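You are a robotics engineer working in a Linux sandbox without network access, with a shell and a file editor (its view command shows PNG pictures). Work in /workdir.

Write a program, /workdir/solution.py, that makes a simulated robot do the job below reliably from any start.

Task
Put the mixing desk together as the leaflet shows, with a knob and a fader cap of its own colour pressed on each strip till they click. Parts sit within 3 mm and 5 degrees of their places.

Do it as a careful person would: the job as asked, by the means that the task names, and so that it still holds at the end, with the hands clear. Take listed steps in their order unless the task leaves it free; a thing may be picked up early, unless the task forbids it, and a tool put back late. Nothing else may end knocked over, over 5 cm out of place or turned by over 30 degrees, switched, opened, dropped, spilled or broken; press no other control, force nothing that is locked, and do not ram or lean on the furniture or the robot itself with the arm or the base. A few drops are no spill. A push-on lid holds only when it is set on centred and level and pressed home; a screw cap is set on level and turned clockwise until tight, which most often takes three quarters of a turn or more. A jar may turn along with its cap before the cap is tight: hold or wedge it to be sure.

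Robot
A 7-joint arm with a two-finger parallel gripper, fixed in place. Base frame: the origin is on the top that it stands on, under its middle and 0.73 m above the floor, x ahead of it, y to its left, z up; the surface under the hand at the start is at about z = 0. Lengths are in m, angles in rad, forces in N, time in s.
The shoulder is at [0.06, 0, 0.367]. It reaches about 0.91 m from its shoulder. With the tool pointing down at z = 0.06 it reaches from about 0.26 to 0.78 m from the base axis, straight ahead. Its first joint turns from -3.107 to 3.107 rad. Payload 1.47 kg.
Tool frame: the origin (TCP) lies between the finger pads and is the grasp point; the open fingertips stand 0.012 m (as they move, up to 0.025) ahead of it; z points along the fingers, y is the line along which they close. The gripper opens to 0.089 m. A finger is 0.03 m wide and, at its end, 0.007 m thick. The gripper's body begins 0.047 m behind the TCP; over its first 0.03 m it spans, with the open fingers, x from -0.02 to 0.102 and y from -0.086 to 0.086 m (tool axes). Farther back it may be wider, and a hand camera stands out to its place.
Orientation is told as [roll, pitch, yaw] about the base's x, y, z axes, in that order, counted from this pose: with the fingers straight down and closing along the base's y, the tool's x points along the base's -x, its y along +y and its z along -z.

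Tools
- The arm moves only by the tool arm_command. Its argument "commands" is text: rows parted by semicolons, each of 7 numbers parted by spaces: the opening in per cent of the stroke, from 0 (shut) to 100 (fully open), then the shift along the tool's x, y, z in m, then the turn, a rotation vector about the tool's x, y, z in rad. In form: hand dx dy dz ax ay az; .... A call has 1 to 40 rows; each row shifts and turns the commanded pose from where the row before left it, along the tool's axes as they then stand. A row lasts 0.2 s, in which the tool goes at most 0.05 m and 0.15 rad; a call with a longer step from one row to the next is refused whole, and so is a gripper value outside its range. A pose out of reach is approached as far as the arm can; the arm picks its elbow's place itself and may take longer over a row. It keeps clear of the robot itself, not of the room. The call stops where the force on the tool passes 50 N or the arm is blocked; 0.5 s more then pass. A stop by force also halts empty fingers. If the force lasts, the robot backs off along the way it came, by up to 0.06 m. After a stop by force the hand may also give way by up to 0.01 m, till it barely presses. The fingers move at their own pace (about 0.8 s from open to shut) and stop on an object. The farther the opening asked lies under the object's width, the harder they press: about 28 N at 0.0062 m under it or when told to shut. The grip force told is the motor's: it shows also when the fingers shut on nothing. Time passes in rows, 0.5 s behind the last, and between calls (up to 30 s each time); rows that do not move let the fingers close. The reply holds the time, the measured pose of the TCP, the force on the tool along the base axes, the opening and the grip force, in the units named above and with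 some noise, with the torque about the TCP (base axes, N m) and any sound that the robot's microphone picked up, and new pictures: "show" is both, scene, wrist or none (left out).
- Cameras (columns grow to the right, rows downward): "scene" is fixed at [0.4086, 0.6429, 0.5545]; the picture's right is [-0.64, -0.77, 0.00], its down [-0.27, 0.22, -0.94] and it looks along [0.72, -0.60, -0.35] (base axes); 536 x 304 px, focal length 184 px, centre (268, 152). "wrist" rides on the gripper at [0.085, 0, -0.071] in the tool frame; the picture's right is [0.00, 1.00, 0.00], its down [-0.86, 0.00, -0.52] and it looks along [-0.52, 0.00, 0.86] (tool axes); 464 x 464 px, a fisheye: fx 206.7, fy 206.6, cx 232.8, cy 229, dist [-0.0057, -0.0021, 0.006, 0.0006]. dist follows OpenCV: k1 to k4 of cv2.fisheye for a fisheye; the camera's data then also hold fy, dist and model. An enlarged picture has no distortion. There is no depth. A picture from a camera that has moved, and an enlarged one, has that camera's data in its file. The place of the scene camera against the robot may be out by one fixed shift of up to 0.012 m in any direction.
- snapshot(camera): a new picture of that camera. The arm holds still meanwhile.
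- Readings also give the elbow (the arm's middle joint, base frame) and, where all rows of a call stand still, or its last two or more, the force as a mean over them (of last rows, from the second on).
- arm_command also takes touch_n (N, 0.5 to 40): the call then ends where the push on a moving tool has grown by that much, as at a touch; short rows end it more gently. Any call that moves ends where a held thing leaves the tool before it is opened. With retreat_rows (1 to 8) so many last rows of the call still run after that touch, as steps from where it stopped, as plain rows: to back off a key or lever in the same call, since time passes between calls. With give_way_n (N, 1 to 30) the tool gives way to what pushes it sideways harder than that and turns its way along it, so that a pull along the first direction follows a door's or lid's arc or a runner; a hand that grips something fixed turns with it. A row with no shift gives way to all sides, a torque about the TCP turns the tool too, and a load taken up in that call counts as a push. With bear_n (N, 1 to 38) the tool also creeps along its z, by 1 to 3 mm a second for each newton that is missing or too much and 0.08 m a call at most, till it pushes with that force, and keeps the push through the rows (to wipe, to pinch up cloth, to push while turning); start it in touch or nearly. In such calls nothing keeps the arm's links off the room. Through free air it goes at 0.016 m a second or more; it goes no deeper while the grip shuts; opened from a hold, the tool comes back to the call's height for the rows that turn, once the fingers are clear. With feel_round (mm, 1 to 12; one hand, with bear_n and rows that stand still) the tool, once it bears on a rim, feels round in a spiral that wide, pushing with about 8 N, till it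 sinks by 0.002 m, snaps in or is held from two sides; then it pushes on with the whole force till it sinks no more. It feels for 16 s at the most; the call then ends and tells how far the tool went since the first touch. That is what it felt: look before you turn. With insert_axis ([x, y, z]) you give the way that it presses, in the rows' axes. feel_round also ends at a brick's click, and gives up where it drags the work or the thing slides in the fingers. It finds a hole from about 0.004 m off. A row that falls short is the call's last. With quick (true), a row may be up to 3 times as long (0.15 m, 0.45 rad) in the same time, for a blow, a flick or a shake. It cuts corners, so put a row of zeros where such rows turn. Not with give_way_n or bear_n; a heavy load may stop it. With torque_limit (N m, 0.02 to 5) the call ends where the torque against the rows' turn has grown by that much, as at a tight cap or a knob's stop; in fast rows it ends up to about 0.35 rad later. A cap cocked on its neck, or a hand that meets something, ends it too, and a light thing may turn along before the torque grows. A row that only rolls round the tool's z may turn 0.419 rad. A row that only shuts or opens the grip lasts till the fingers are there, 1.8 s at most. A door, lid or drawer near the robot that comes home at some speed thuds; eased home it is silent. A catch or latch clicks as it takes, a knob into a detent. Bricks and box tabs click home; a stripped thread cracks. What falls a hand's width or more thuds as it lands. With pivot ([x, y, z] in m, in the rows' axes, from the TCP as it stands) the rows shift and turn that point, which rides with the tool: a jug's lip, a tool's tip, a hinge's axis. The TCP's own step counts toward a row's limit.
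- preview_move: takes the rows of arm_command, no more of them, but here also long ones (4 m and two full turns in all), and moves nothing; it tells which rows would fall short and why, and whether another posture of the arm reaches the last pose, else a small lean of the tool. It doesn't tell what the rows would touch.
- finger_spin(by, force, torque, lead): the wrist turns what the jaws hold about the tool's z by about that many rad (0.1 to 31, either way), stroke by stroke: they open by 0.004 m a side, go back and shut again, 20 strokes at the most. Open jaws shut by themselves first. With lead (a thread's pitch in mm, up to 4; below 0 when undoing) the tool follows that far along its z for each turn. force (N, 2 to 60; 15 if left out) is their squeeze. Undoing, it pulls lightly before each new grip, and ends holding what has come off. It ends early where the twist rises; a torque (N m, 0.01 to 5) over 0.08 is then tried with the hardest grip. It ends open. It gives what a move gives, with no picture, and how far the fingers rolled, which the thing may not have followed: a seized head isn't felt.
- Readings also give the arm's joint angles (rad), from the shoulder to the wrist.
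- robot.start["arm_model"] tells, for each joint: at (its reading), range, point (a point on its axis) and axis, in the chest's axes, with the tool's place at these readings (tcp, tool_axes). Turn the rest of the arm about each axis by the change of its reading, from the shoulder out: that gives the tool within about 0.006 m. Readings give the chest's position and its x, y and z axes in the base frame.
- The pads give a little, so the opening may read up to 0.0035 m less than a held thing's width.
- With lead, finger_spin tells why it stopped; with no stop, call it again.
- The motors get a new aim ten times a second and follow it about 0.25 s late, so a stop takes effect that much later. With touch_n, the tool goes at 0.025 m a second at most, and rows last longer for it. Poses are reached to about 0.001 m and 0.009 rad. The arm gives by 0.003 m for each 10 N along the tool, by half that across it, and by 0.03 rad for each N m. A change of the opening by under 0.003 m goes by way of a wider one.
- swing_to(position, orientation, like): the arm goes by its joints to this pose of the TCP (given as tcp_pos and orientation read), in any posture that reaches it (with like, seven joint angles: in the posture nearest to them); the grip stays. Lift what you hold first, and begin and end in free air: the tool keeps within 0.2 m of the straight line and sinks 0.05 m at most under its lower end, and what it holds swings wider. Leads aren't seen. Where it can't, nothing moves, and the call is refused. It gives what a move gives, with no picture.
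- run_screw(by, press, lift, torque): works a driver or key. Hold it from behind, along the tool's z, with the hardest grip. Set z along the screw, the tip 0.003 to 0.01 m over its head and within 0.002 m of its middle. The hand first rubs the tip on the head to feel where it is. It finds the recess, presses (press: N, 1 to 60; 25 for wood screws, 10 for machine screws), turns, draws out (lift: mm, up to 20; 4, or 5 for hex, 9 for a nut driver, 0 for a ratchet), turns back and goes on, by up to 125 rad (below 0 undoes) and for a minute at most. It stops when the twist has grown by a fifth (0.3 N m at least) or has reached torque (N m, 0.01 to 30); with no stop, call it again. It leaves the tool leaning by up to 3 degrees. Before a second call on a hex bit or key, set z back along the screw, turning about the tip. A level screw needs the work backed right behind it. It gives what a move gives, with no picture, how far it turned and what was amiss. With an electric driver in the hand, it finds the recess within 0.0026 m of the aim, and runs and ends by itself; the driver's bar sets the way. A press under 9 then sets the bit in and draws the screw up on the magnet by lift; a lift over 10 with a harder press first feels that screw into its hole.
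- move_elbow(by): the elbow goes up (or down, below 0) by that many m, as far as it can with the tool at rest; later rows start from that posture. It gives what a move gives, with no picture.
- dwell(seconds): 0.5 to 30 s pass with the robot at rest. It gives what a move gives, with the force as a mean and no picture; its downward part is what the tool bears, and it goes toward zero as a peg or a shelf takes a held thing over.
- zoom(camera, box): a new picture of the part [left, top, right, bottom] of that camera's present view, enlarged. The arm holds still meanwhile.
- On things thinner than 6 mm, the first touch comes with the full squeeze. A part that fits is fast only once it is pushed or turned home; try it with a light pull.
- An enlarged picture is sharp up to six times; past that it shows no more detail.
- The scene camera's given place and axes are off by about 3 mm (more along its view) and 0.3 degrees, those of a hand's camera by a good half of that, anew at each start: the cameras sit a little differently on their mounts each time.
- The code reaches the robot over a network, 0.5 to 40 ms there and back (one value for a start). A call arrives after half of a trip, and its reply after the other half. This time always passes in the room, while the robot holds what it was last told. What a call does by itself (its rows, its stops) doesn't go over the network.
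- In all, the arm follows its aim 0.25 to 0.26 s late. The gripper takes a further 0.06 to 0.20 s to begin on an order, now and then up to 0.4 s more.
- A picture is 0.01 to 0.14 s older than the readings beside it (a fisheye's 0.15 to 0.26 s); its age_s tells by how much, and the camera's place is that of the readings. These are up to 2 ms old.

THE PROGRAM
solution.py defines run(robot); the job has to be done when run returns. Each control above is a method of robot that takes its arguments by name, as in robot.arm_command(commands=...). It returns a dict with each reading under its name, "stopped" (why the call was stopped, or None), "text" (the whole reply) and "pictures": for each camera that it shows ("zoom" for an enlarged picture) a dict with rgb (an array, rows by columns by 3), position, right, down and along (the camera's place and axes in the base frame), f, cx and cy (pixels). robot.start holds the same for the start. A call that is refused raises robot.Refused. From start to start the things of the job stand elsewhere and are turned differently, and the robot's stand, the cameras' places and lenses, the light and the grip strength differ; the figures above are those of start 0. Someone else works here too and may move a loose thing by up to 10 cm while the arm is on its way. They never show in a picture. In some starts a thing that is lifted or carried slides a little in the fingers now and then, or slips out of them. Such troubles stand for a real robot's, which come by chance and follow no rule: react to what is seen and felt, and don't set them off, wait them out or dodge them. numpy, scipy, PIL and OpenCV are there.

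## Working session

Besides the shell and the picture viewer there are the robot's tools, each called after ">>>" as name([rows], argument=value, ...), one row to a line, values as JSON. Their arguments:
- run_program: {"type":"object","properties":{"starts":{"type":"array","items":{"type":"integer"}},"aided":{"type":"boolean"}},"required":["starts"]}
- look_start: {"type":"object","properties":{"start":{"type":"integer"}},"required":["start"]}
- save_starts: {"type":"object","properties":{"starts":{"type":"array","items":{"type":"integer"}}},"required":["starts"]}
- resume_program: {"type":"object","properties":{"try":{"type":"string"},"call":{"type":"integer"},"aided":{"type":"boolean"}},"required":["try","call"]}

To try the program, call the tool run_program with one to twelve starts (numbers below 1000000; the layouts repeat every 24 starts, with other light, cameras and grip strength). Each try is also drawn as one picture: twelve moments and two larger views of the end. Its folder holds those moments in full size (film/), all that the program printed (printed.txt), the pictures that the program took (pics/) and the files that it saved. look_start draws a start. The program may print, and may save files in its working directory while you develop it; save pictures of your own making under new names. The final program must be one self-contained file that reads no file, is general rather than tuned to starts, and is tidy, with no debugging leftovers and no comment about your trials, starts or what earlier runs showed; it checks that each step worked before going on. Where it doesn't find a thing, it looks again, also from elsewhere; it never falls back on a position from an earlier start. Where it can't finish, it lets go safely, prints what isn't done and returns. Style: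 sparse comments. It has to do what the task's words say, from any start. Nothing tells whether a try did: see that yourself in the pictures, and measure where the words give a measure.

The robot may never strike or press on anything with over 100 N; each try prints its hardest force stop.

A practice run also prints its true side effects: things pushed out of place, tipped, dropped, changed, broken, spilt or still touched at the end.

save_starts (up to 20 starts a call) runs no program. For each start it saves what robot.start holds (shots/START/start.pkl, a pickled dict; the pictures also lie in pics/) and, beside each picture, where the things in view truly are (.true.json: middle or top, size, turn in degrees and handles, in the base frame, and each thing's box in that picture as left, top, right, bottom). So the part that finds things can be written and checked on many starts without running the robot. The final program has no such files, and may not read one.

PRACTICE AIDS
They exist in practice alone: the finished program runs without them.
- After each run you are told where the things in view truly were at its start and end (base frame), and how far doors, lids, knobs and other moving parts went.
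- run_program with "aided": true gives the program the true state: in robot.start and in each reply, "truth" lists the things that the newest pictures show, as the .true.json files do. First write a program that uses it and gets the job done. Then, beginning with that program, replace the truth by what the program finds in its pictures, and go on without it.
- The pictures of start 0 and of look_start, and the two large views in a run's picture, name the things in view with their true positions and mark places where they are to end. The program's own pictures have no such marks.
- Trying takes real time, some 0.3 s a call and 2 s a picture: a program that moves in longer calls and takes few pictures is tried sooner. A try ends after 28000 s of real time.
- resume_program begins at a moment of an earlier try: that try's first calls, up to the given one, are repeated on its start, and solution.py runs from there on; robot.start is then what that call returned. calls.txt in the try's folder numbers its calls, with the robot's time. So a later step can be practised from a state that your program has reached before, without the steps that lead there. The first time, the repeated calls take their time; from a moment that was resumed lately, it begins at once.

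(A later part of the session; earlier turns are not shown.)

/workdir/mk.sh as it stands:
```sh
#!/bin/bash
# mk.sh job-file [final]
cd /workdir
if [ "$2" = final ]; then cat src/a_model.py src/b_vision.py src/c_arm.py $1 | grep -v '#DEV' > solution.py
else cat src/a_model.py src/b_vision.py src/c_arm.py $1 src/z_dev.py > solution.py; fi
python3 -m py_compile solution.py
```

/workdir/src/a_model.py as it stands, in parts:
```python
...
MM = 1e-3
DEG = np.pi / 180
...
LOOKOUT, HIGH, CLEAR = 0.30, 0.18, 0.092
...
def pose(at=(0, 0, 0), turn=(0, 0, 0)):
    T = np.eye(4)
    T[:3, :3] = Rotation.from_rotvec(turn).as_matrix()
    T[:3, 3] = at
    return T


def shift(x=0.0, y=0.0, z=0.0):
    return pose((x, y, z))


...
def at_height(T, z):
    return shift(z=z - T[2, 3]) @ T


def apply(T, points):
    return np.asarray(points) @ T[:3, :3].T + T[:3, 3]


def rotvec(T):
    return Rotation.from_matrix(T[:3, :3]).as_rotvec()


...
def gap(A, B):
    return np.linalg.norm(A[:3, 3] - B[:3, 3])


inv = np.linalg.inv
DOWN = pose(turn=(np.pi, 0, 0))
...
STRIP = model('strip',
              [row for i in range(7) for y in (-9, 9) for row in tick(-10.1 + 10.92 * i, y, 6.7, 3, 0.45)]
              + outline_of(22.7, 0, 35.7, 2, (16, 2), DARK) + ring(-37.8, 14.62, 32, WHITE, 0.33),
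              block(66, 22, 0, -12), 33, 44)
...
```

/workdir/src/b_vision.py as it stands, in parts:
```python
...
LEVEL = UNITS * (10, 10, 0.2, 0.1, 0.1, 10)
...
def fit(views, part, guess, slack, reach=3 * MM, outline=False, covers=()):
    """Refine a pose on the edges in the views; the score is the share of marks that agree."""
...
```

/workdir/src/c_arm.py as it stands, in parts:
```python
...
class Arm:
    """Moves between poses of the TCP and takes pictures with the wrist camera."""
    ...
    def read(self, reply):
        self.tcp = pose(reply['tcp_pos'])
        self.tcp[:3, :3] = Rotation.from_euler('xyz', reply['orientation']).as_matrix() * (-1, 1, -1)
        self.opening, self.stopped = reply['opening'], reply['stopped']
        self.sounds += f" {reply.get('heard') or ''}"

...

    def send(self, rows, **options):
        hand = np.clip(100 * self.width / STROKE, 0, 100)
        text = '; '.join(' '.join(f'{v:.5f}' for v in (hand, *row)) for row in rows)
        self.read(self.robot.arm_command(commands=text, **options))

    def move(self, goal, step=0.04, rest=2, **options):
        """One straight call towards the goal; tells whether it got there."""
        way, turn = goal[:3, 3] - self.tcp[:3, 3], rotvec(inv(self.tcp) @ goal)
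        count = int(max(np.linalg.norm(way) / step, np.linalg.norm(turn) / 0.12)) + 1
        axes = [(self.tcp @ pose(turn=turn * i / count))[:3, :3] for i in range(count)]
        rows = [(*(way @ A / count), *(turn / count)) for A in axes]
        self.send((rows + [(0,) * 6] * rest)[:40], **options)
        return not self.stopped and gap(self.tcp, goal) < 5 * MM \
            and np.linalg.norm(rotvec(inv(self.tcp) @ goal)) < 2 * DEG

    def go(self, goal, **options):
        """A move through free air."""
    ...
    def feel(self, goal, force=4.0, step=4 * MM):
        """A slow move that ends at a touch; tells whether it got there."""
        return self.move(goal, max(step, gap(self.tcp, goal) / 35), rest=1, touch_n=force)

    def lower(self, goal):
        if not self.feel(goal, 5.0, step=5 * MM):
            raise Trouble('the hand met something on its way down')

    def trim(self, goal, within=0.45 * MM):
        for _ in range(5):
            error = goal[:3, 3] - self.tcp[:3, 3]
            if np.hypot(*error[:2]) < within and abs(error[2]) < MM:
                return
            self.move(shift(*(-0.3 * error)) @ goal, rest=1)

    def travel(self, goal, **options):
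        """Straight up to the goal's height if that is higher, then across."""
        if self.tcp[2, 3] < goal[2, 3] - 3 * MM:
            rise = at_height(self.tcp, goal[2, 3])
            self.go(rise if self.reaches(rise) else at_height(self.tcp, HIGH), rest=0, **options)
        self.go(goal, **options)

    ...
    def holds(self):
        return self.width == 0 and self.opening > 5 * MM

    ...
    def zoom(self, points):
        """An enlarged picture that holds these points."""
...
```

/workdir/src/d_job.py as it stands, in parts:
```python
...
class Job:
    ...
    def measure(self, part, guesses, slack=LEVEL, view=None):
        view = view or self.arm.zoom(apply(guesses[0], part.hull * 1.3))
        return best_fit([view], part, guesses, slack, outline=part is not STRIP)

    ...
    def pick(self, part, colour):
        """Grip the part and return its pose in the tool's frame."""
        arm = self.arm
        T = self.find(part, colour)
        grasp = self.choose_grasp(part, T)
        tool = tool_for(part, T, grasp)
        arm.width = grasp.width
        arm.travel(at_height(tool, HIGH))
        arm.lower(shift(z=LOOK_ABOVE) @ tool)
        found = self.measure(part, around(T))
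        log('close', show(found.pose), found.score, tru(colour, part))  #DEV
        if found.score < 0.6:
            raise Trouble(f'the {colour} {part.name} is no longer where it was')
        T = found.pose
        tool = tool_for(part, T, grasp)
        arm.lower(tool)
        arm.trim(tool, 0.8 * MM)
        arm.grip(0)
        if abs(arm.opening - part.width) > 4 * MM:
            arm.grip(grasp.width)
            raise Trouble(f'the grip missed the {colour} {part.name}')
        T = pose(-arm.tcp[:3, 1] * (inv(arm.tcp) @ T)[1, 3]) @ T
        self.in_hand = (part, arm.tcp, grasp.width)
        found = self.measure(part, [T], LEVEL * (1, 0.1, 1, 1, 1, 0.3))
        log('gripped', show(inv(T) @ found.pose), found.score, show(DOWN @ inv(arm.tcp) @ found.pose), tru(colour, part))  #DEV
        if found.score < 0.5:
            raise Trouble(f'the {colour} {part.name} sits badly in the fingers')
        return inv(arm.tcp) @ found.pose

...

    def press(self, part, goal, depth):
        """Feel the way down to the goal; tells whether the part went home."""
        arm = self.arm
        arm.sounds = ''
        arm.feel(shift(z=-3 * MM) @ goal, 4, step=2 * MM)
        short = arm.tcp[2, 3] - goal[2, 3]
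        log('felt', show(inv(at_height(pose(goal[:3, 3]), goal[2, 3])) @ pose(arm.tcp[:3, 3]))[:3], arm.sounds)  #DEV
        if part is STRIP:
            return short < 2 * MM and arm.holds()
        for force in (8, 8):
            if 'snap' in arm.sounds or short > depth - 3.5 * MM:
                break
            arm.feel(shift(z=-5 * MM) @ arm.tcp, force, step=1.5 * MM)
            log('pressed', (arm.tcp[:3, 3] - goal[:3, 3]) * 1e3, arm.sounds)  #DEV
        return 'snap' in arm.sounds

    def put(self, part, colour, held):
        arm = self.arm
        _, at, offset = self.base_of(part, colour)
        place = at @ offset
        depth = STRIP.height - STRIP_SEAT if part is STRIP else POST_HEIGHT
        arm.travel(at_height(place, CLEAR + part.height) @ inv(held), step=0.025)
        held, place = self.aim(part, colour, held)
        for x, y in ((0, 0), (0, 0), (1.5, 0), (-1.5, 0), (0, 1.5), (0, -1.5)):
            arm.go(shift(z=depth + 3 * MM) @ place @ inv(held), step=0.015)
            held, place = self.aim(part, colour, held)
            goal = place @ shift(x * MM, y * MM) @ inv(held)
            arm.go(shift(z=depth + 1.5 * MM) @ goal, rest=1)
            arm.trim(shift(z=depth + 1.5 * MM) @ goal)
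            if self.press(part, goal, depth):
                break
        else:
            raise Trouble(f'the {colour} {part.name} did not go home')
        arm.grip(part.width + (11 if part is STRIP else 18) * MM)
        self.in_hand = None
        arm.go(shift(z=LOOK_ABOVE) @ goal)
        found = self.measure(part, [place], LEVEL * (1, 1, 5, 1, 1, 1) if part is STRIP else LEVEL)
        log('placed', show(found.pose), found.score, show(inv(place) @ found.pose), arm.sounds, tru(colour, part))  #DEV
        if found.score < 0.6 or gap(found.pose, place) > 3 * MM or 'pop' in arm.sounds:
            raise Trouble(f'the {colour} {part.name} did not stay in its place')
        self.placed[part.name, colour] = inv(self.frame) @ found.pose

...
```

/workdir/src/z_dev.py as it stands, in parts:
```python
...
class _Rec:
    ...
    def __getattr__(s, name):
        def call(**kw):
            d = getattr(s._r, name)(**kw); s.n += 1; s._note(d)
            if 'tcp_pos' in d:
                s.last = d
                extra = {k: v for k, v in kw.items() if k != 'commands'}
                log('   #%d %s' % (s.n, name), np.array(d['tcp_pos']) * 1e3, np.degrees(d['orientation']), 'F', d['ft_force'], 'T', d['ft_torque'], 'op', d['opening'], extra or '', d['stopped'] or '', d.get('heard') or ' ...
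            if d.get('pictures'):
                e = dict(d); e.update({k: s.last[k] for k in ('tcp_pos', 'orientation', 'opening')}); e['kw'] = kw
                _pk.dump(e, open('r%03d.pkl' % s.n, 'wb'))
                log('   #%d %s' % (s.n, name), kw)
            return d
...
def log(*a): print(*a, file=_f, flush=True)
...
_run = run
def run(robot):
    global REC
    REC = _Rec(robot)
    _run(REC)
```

```bash
cd /workdir; ls -la --time-style=full-iso solution.py runs/015_start1/{r000.pkl,log.txt,film.png} runs/015_start3/{r000.pkl,log.txt,film.png}; ls runs/015_start1/*.pkl | wc -l; awk '/===== red fader/{f=1} f' runs/015_start1/log.txt | grep -m1 -B8 -A14 "^felt" | cut -c1-200 | sed 's/  */ /g'; grep -E "^(felt|pressed|=====|placed|grasp|TROUBLE)" runs/015_start3/log.txt | cut -c1-170| sed 's/  */ /g' | sed -n 17,48p; nproc; uptime
```

```text
-rw-r--r-- 1 agent agent 1428030 1970-01-01 00:00:00.000000000 +0000 runs/015_start1/film.png
-rw-r--r-- 1 agent agent  145947 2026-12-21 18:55:25.366769278 +0000 runs/015_start1/log.txt
-rw-r--r-- 1 agent agent 1139389 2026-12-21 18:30:36.693800332 +0000 runs/015_start1/r000.pkl
-rw-r--r-- 1 agent agent 1539430 1970-01-01 00:00:00.000000000 +0000 runs/015_start3/film.png
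-rw-r--r-- 1 agent agent  141137 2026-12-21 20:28:23.838822070 +0000 runs/015_start3/log.txt
-rw-r--r-- 1 agent agent 1139388 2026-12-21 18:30:47.105800332 +0000 runs/015_start3/r000.pkl
-rw-r--r-- 1 agent agent   41991 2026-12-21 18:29:51.769800332 +0000 solution.py
200
 #275 arm_command [ 565.7 -198.2 122.5] [ -0.11 0.11 179.91] F [-0.1, -0.1, 0.2] T [-0.02, 0.01, -0.01] op 0.0219 
 #276 zoom {'camera': 'wrist', 'box': [162, 151, 301, 291]}
aim [-0. 0. 0.15 -0. -0. -0. ] 1.0 [ 530.75 -197.99 56.5 0.03 0.02 0.05] 0.91 ([0.566, -0.198, 0.101], 90.0, 0) est [ 565.61 -199.24 110.58]
 #277 arm_command [ 563.9 -196.3 98.2] [ -0.11 0.11 179.91] F [0.2, 0.7, 0.5] T [0.0, 0.0, 0.02] op 0.0219 
 #278 zoom {'camera': 'wrist', 'box': [167, 156, 302, 291]}
aim [ 0. -0. -0.17 -0. 0. -0. ] 1.0 [ 530.71 -198.45 56.48 0.02 0.02 0.02] 1.0 ([0.564, -0.196, 0.076], 90.0, 0) est [ 563.81 -197.34 86.11]
 #279 arm_command [ 564.7 -197.3 98.3] [ -0.11 0.06 179.39] F [-0.8, 1.2, 1.0] T [0.02, 0.01, 0.01] op 0.0219 
 #280 arm_command [ 563.7 -197.7 88.3] [ -0.11 0.57 179.39] F [0.8, -0.2, 0.7] T [-0.01, 0.04, 0.04] op 0.0219 {'touch_n': 4} stopped in row 8: the force on the tool changed by as much as was as
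felt [-0.89 -0.3 1.24] 
 #281 arm_command [ 564.6 -198.2 88.3] [ -0.11 0.52 179.39] F [-1.2, -0.1, 0.7] T [0.0, -0.03, -0.03] op 0.0219 {'touch_n': 8} stopped in row 5: the force on the tool changed by as much as was a
pressed [ 0.01 -0.8 1.24] 
 #282 arm_command [ 564.7 -198.2 88.3] [ -0.11 0.52 179.39] F [-0.1, 0.6, 1.2] T [0.01, 0.01, 0.03] op 0.0219 {'touch_n': 8} stopped in row 4: the force on the tool changed by as much as was ask
pressed [ 0.11 -0.8 1.24] 
 #283 arm_command [ 563.9 -197.1 98.7] [ -0.11 0.4 179.68] F [0.0, 0.2, -0.3] T [0.02, 0.02, -0.03] op 0.0219 
 #284 zoom {'camera': 'wrist', 'box': [165, 156, 300, 291]}
aim [ 0. -0. -0.09 -0. 0. -0. ] 1.0 [ 530.49 -198.28 56.5 0.02 0.02 0.13] 1.0 ([0.564, -0.197, 0.077], 90.0, 0) est [ 563.87 -198.14 86.51]
 #285 arm_command [ 564. -197. 97.7] [ -0.11 0.29 179.74] F [-0.4, 0.1, 0.2] T [-0.03, 0.03, -0.01] op 0.0219 
 #286 arm_command [ 564.9 -197.5 88.2] [ -0.11 0.29 179.74] F [0.4, 0.8, -0.2] T [-0.01, 0.02, 0.03] op 0.0219 {'touch_n': 4} stopped in row 7: the force on the tool changed by as much as was as
felt [ 0.54 -0.33 1.03] 
 #287 arm_command [ 564.9 -197.5 88.2] [ -0.11 0.29 179.74] F [-1.0, -0.1, 1.6] T [-0.02, 0.06, -0.02] op 0.0219 {'touch_n': 8} stopped in row 5: the force on the tool changed by as much as was 
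pressed [ 0.54 -0.33 1.03] 
 #288 arm_command [ 565. -197.7 88.2] [ -0.11 0.29 179.74] F [-1.1, -0.1, 0.8] T [-0.03, -0.03, 0.01] op 0.0219 {'touch_n': 8} stopped in row 5: the force on the tool changed by as much as was 
pressed [ 0.64 -0.53 1.03] 
===== yellow knob
grasp (0.375, Grasp(yaw=-15, lean=20, width=0.041999999999999996))
felt [-0.65 0.26 -0.77] snap
placed [ 541.85 -314.33 74.93 -0.03 0.03 -0.1 ] 0.7075471698113207 [-0.6 0.02 -0.17 -0.03 0.01 -0. ] snap ([0.542, -0.315, 0.065], 90.0, 0)
===== red knob
grasp (1.75, Grasp(yaw=-30, lean=30, width=0.041999999999999996))
felt [ 0.18 -0.45 -0.27] snap
placed [ 541.92 -247.23 75.05 -0.01 0.04 -0.09] 0.6037735849056604 [ 0.45 -0.52 -0.03 -0.02 0.01 -0. ] snap ([0.542, -0.248, 0.065], 90.0, 0)
===== blue knob
grasp (-1.5, Grasp(yaw=0, lean=5, width=0.041999999999999996))
felt [ 0.03 -0.07 0.23] snap
placed [ 542.14 -182.42 75.12 0.04 0.04 -0.11] 0.5660377358490566 [ 0.28 -0.12 0.02 0.01 0.03 -0. ] snap ([0.542, -0.183, 0.065], 90.0, 0)
TROUBLE the blue knob did not stay in its place ([0.542, -0.183, 0.065], 90.0, 0)
TROUBLE the blue knob was not found ([0.542, -0.183, 0.065], 90.0, 0)
TROUBLE the blue knob was not found ([0.542, -0.183, 0.065], 90.0, 0)
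TROUBLE the blue knob was not found ([0.542, -0.183, 0.065], 90.0, 0)
===== green knob
grasp (-1.0, Grasp(yaw=0, lean=10, width=0.041999999999999996))
felt [-0.59 -0.16 -1. ] snap
placed [ 542.48 -115.62 75.34 0.08 0.04 -0.21] 0.6981132075471698 [-0.25 -0.23 0.09 0.07 0.04 0. ] snap ([0.543, -0.116, 0.065], 90.0, 0)
===== yellow fader cap
grasp (-2.0, Grasp(yaw=0, lean=0, width=0.041999999999999996))
felt [ 0.3 -0.43 1.5 ] 
pressed [ 0.6 -0.43 1.5 ] 
pressed [ 1.1 -0.33 1.3 ] 
felt [ 0.24 -0.39 1.8 ] 
pressed [ 0.64 -0.39 1.8 ] 
pressed [ 0.74 -0.29 1.8 ] 
felt [-0.56 0.07 1.61] 
pressed [-0.56 -0.03 1.61] 
pressed [-0.56 -0.03 1.61] 
felt [-0.23 -0.55 9.07] 
2
 20:42:36 up  3:57,  0 users,  load average: 0.02, 0.02, 0.00
```

```bash
cd /workdir; python3 - <<'EOF'
import glob,os,numpy as np
for r in ('015_start1','015_start3'):
    fs=sorted(glob.glob(f'runs/{r}/r*.pkl')); t=np.array([os.path.getmtime(f) for f in fs]); n=np.array([int(f[-7:-4]) for f in fs])
    d=np.diff(t); print(r,'total',t[-1]-t[0],'median',np.median(d))
    print([(int(n[i]),int(n[i+1]),int(d[i])) for i in np.argsort(-d)[:14]])
    print([int(t[i]-t[0]) for i in range(0,len(t),15)])
EOF
grep -m3 -n "stopped in row 5" runs/015_start1/log.txt | cut -c1-500
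```

```text
015_start1 total 1488.672968864441 median 5.564649820327759
[(567, 577, 23), (300, 311, 22), (704, 713, 21), (316, 324, 21), (810, 821, 21), (586, 594, 20), (253, 262, 20), (697, 704, 20), (244, 253, 19), (560, 567, 18), (416, 426, 17), (387, 395, 16), (598, 604, 16), (534, 542, 16)]
[0, 48, 150, 242, 325, 428, 572, 696, 825, 933, 1082, 1192, 1318, 1440]
015_start3 total 7056.733021736145 median 25.034773588180542
[(835, 843, 120), (444, 452, 119), (377, 385, 108), (693, 701, 104), (634, 642, 98), (524, 535, 91), (498, 509, 91), (410, 421, 89), (796, 807, 88), (591, 602, 83), (822, 831, 81), (813, 822, 79), (356, 367, 79), (619, 630, 79)]
[0, 272, 726, 1161, 1568, 1809, 2042, 2295, 2709, 3402, 3981, 4678, 5376, 5891, 6417, 7031]
365:   #250 arm_command [ 564.6 -263.3   87.3] [   0.57    0.   -179.68] F [-0.6, -0.6, 1.8] T [0.01, 0.0, 0.0] op 0.0222 {'touch_n': 8} stopped in row 5: the force on the tool changed by as much as was asked; the commanded pose now lies on the row's line, as far along as the tool got 
367:   #251 arm_command [ 565.5 -263.6   87.4] [   0.57    0.   -179.68] F [-0.2, 0.4, 1.3] T [0.01, 0.02, 0.0] op 0.0222 {'touch_n': 8} stopped in row 5: the force on the tool changed by as much as was asked; the commanded pose now lies on the row's line, as far along as the tool got 
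379:   #259 arm_command [ 564.8 -263.6   86.2] [   0.11   -0.29 -179.79] F [-1.7, 0.2, 1.0] T [-0.02, -0.08, -0.04] op 0.0222 {'touch_n': 8} stopped in row 5: the force on the tool changed by as much as was asked; the commanded pose now lies on the row's line, as far along as the tool got snap
```

```bash
cd /workdir; python3 - <<'EOF'
import glob,os,numpy as np,pickle
for r in sorted(glob.glob('runs/01[1-5]_*')):
    fs=sorted(glob.glob(f'{r}/r*.pkl'))
    if len(fs)<3: continue
    t=np.array([os.path.getmtime(f) for f in fs]); n=int(fs[-1][-7:-4])
    d=pickle.load(open(fs[-1],'rb'))
    import time
    print(r, time.strftime('%H:%M:%S',time.gmtime(t[0])),'real',int(t[-1]-t[0]),'calls',n,'pics',len(fs),'sim',d.get('time'))
EOF
sed -n 18,62p runs/015_start1/calls.txt | cut -c1-110
```

```text
runs/011_start1 17:13:59 real 18 calls 12 pics 8 sim None
runs/011_start10 17:14:27 real 61 calls 12 pics 8 sim None
runs/011_start11 17:13:38 real 70 calls 12 pics 8 sim None
runs/011_start12 17:13:37 real 68 calls 12 pics 8 sim None
runs/011_start16 17:12:45 real 20 calls 12 pics 8 sim None
runs/011_start19 17:13:36 real 72 calls 12 pics 8 sim None
runs/011_start2 17:13:16 real 16 calls 12 pics 8 sim None
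runs/011_start3 17:14:26 real 60 calls 12 pics 8 sim None
runs/011_start5 17:12:46 real 21 calls 12 pics 8 sim None
runs/011_start6 17:12:46 real 20 calls 12 pics 8 sim None
runs/011_start7 17:12:46 real 22 calls 12 pics 8 sim None
runs/011_start9 17:13:37 real 21 calls 12 pics 8 sim None
runs/012_start1 17:19:59 real 576 calls 364 pics 111 sim None
runs/013_start2 17:32:10 real 224 calls 167 pics 96 sim None
runs/013_start3 17:32:56 real 1181 calls 174 pics 53 sim None
runs/013_start4 17:32:59 real 2137 calls 311 pics 81 sim None
runs/013_start5 17:32:11 real 500 calls 313 pics 71 sim None
runs/013_start6 17:32:10 real 318 calls 211 pics 68 sim None
runs/013_start9 17:32:11 real 549 calls 345 pics 81 sim None
runs/015_start1 18:30:36 real 1488 calls 848 pics 200 sim None
runs/015_start3 18:30:47 real 7056 calls 850 pics 228 sim None
18 23.9 s arm_command
19 23.9 s snapshot
20 25.5 s arm_command
21 25.5 s snapshot
22 27.6 s arm_command
23 27.6 s zoom
24 28.9 s arm_command
25 32.8 s arm_command
26 32.9 s zoom
27 35.7 s arm_command
28 36.6 s arm_command
29 38.2 s arm_command
30 38.3 s zoom
31 39.7 s arm_command
32 43.2 s arm_command
33 43.2 s zoom
34 45.1 s arm_command
35 45.1 s zoom
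36 46.2 s arm_command
37 47.1 s arm_command
38 50.2 s arm_command
39 51.6 s arm_command
40 53.0 s arm_command
41 53.0 s zoom
42 54.0 s arm_command
43 57.0 s arm_command
44 57.0 s zoom
45 58.2 s arm_command
46 62.1 s arm_command
47 62.1 s zoom
48 64.8 s arm_command
49 65.7 s arm_command
50 67.3 s arm_command
51 67.3 s zoom
52 68.7 s arm_command
53 72.5 s arm_command
54 72.5 s zoom
55 74.3 s arm_command
56 74.4 s zoom
57 75.4 s arm_command
58 78.3 s arm_command
59 79.4 s arm_command
60 80.7 s arm_command
61 80.8 s zoom
62 81.9 s arm_command
```

```bash
cd /workdir; cat > src/x1.py <<'EOF'

def run(robot):
    arm = Arm.__new__(Arm); arm.robot, arm.width, arm.sounds = robot, 0, ''
    arm.read(robot.start)
    goal = pose((0.5646, -0.1975, 0.0870)) @ DOWN
    def bear(f, **k):
        t0 = robot.last.get('time')
        r = robot.arm_command(commands='0 0 0 0 0 0 0; 0 0 0 0 0 0 0', bear_n=f, **k); arm.read(r)
        print('  bear', f, k, (arm.tcp[:3, 3] - goal[:3, 3]) * 1e3, np.degrees(rotvec(inv(goal) @ arm.tcp)), r['ft_force'], r.get('heard'), 'dt', round(r['time'] - t0, 1), (r['stopped'] or '')[:200], [l[:250] for l in r['text'].split('\n') if 'fe' in l and 'stopped' not in l])
    for x, y in ((0, 0), (1.5, 0), (-1.5, 0), (0, 1.5), (2.5, 0), (-2.5, 1.5), (0, -3)):
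        g = shift(x * MM, y * MM) @ goal
        arm.go(shift(z=10.5 * MM) @ g); arm.trim(shift(z=10.5 * MM) @ g)
        arm.feel(shift(z=-3 * MM) @ g, 3, step=1.5 * MM)
        print((x, y), 'felt', (arm.tcp[:3, 3] - goal[:3, 3]) * 1e3, arm.sounds)
        bear(8, feel_round=3)
        if 'snap' in arm.sounds: return
        arm.go(shift(z=11 * MM) @ arm.tcp)
    arm.go(shift(z=10.5 * MM) @ goal); arm.trim(shift(z=10.5 * MM) @ goal)
    arm.feel(shift(z=-3 * MM) @ goal, 3, step=1.5 * MM)
    for f in (8, 9, 10, 11, 12, 13, 14, 16, 18):
        bear(f)
        if 'snap' in arm.sounds: break
    robot.snapshot(camera='wrist')
EOF
./mk.sh src/x1.py; grep -E "^(felt|=====)" runs/015_start1/log.txt runs/015_start3/log.txt -h | grep -A1 "=====" | grep felt | tr '\n' ' '
```

```text
felt [-0.4  -0.03  0.93]   felt [ 0.74 -0.59  0.57]   felt [-0.12  0.53  0.66]   felt [ 1.31 -0.18 16.65]   felt [ 0.31 -0.11  7.23]   felt [-0.36  0.23 -0.42]  snap felt [-0.4   0.01  0.15]  snap felt [ 0.42 -0.02  6.69]   felt [-0.5   0.89  1.73]   felt [-0.89 -0.3   1.24]   felt [-0.13  0.26  0.94]   felt [-0.6   0.01  0.57]   felt [ 0.32 -0.4   0.46]   felt [0.25 0.21 0.83]   felt [ 0.31 -0.47  0.38]   felt [0.22 0.45 1.22]   felt [-0.65  0.26 -0.77]  snap felt [ 0.18 -0.45 -0.27]  snap felt [ 0.03 -0.07  0.23]  snap felt [-0.59 -0.16 -1.  ]  snap felt [ 0.3  -0.43  1.5 ]   felt [-0.22  0.35  0.09]   felt [ 0.32 -0.78  0.67]   felt [-0.22 -0.23  0.41]   
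```

>>> resume_program(try="015_start1", call=279, aided=true)

```text
start 1: the program ran to its end; ended at 369 s after 8 calls; force stops 0; side effects: mix fader red is still touched; picture: runs/016_start1/film.png
truly, at the start (base frame, m): blue channel strip middle [0.505, -0.46, 0.032], turned 90.0 degrees; green channel strip middle [0.505, -0.375, 0.032], turned 90.0 degrees; yellow channel strip middle [0.505, 0.045, 0.032], turned 90.0 degrees; red channel strip middle [0.505, 0.13, 0.032], turned 90.0 degrees; yellow gain knob middle [0.662, -0.375, 0.02], turned 90.0 degrees; red gain knob middle [0.662, -0.435, 0.02], turned 90.0 degrees; blue gain knob middle [0.662, -0.255, 0.02], turned 90.0 degrees; green gain knob middle [0.662, -0.315, 0.02], turned 90.0 degrees; yellow fader cap middle [0.662, 0.105, 0.02], turned 90.0 degrees; red fader cap middle [0.662, 0.045, 0.02], turned 90.0 degrees; blue fader cap middle [0.662, -0.015, 0.02], turned 90.0 degrees; green fader cap middle [0.662, -0.075, 0.02], turned 90.0 degrees; small mixing desk frame middle [0.53, -0.165, 0.028], turned 90.0 degrees; mixer kit board middle [0.55, -0.165, 0.006], turned 90.0 degrees
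truly, at the end (base frame, m): blue channel strip middle [0.505, -0.46, 0.032], turned 90.0 degrees; green channel strip middle [0.505, -0.375, 0.032], turned 90.0 degrees; yellow channel strip middle [0.531, -0.264, 0.044], turned 90.0 degrees; red channel strip middle [0.53, -0.198, 0.044], turned 90.0 degrees; yellow gain knob middle [0.493, -0.264, 0.065], turned 90.0 degrees; red gain knob middle [0.491, -0.198, 0.066], turned 90.0 degrees; blue gain knob middle [0.492, -0.13, 0.032], turned 90.0 degrees; green gain knob middle [0.492, -0.066, 0.032], turned 90.0 degrees; yellow fader cap middle [0.565, -0.264, 0.066], turned 91.0 degrees; red fader cap middle [0.564, -0.198, 0.065], turned 90.0 degrees; blue fader cap middle [0.662, -0.015, 0.02], turned 90.0 degrees; green fader cap middle [0.662, -0.075, 0.02], turned 90.0 degrees; small mixing desk frame middle [0.53, -0.165, 0.028], turned 90.0 degrees; mixer kit board middle [0.55, -0.165, 0.006], turned 90.0 degrees; repair board middle [0.503, -0.147, -0.159], turned 90.0 degrees; mixing desk leaflet middle [0.242, -0.263, 0.133], turned 90.0 degrees
truly, parts that move: cable reeler crank turns from 0 (shut) to 360 (open) degrees: 0 at the start, 0 to 0 on the way, 0 at the end; cable reeler supply drum turns from 0 (shut) to 360 (open) degrees: 0 at the start, 0 to 0 on the way, 0 at the end
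(0, 0) felt [ 0.7 -0.8  5.2]         
  bear 8 {'feel_round': 3} [-2.5 -0.7 -3.5] [ 0.    0.4  -0.02] [0.1, -0.6, 0.1] snap dt 4.2 stopped in row 2: it sank and bears again, or is held from two sides; the commanded pose is now the measured one []
```

```bash
cd /workdir; python3 - <<'EOF'
p='/workdir/src/d_job.py'; s=open(p).read()
a=s.index("    def press(self"); b=s.index("    def put(self")
s=s[:a]+'''    def press(self, part, goal):
        """Feel the way down to the goal; tells whether the part went home."""
        arm = self.arm

        def home():
            log('felt', (arm.tcp[:3, 3] - goal[:3, 3]) * 1e3, arm.sounds, (arm.stopped or '')[:90])  #DEV
            return arm.tcp[2, 3] < goal[2, 3] + 2 * MM if part is STRIP else 'snap' in arm.sounds

        arm.sounds = ''
        arm.feel(shift(z=-3 * MM) @ goal, 4, step=2 * MM)
        if not home() and arm.holds():
            arm.wiggle(6 if part is STRIP else 13)
        return home() and arm.holds()

'''+s[b:]
s=s.replace("self.press(part, goal, depth)","self.press(part, goal)")
s=s.replace("for x, y in ((0, 0), (0, 0), (1.5, 0), (-1.5, 0), (0, 1.5), (0, -1.5)):","for x in (0, 0, 2.5, -2.5):")
s=s.replace("place @ shift(x * MM, y * MM) @ inv(held)","place @ shift(x * MM) @ inv(held)")
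s=s.replace('''        found = self.measure(part, [place], LEVEL * (1, 1, 5, 1, 1, 1) if part is STRIP else LEVEL)
''','''        found = fit([arm.zoom(apply(place, part.hull * 1.3))], part, place,
                    LEVEL * (1, 1, 5, 1, 1, 1) if part is STRIP else LEVEL)
''')
s=s.replace('''        arm.travel(at_height(tool, HIGH))
        arm.lower(shift(z=LOOK''','''        if not arm.is_at(at_height(tool, HIGH)):
            arm.travel(at_height(tool, HIGH), rest=0)
        arm.lower(shift(z=LOOK''')
open(p,'w').write(s)
p='/workdir/src/c_arm.py'; s=open(p).read()
s=s.replace('''        return not self.stopped and gap(self.tcp, goal) < 5 * MM \\
            and np.linalg.norm(rotvec(inv(self.tcp) @ goal)) < 2 * DEG
''','''        return not self.stopped and self.is_at(goal)
''')
s=s.replace('''    def send(self''','''    def is_at(self, T):
        return gap(self.tcp, T) < 5 * MM and np.linalg.norm(rotvec(inv(self.tcp) @ T)) < 2 * DEG

    def send(self''')
s=s.replace('''    def trim(self''','''    def wiggle(self, force):
        """Feel round for the way in, then bear straight down."""
        self.send([(0,) * 6] * 2, bear_n=force, feel_round=3, insert_axis=list(-self.tcp[2, :3]))

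    def trim(self''')
s=s.replace("step=0.04, rest=2","step=0.04, rest=1")
open(p,'w').write(s)
p='/workdir/src/z_dev.py'; s=open(p).read()
s=s.replace("            if 'tcp_pos' in d:\n","            if d.get('time', 0) > 700: raise SystemExit('dev time limit')\n            if 'tcp_pos' in d:\n")
s=s.replace("d['stopped'] or ''","(d['stopped'] or '')[:110]")
s=s.replace("    _run(REC)","    try: _run(REC)\n    except SystemExit as e: print(e)")
open(p,'w').write(s)
EOF
./mk.sh src/d_job.py
```

```text
(no output)
```

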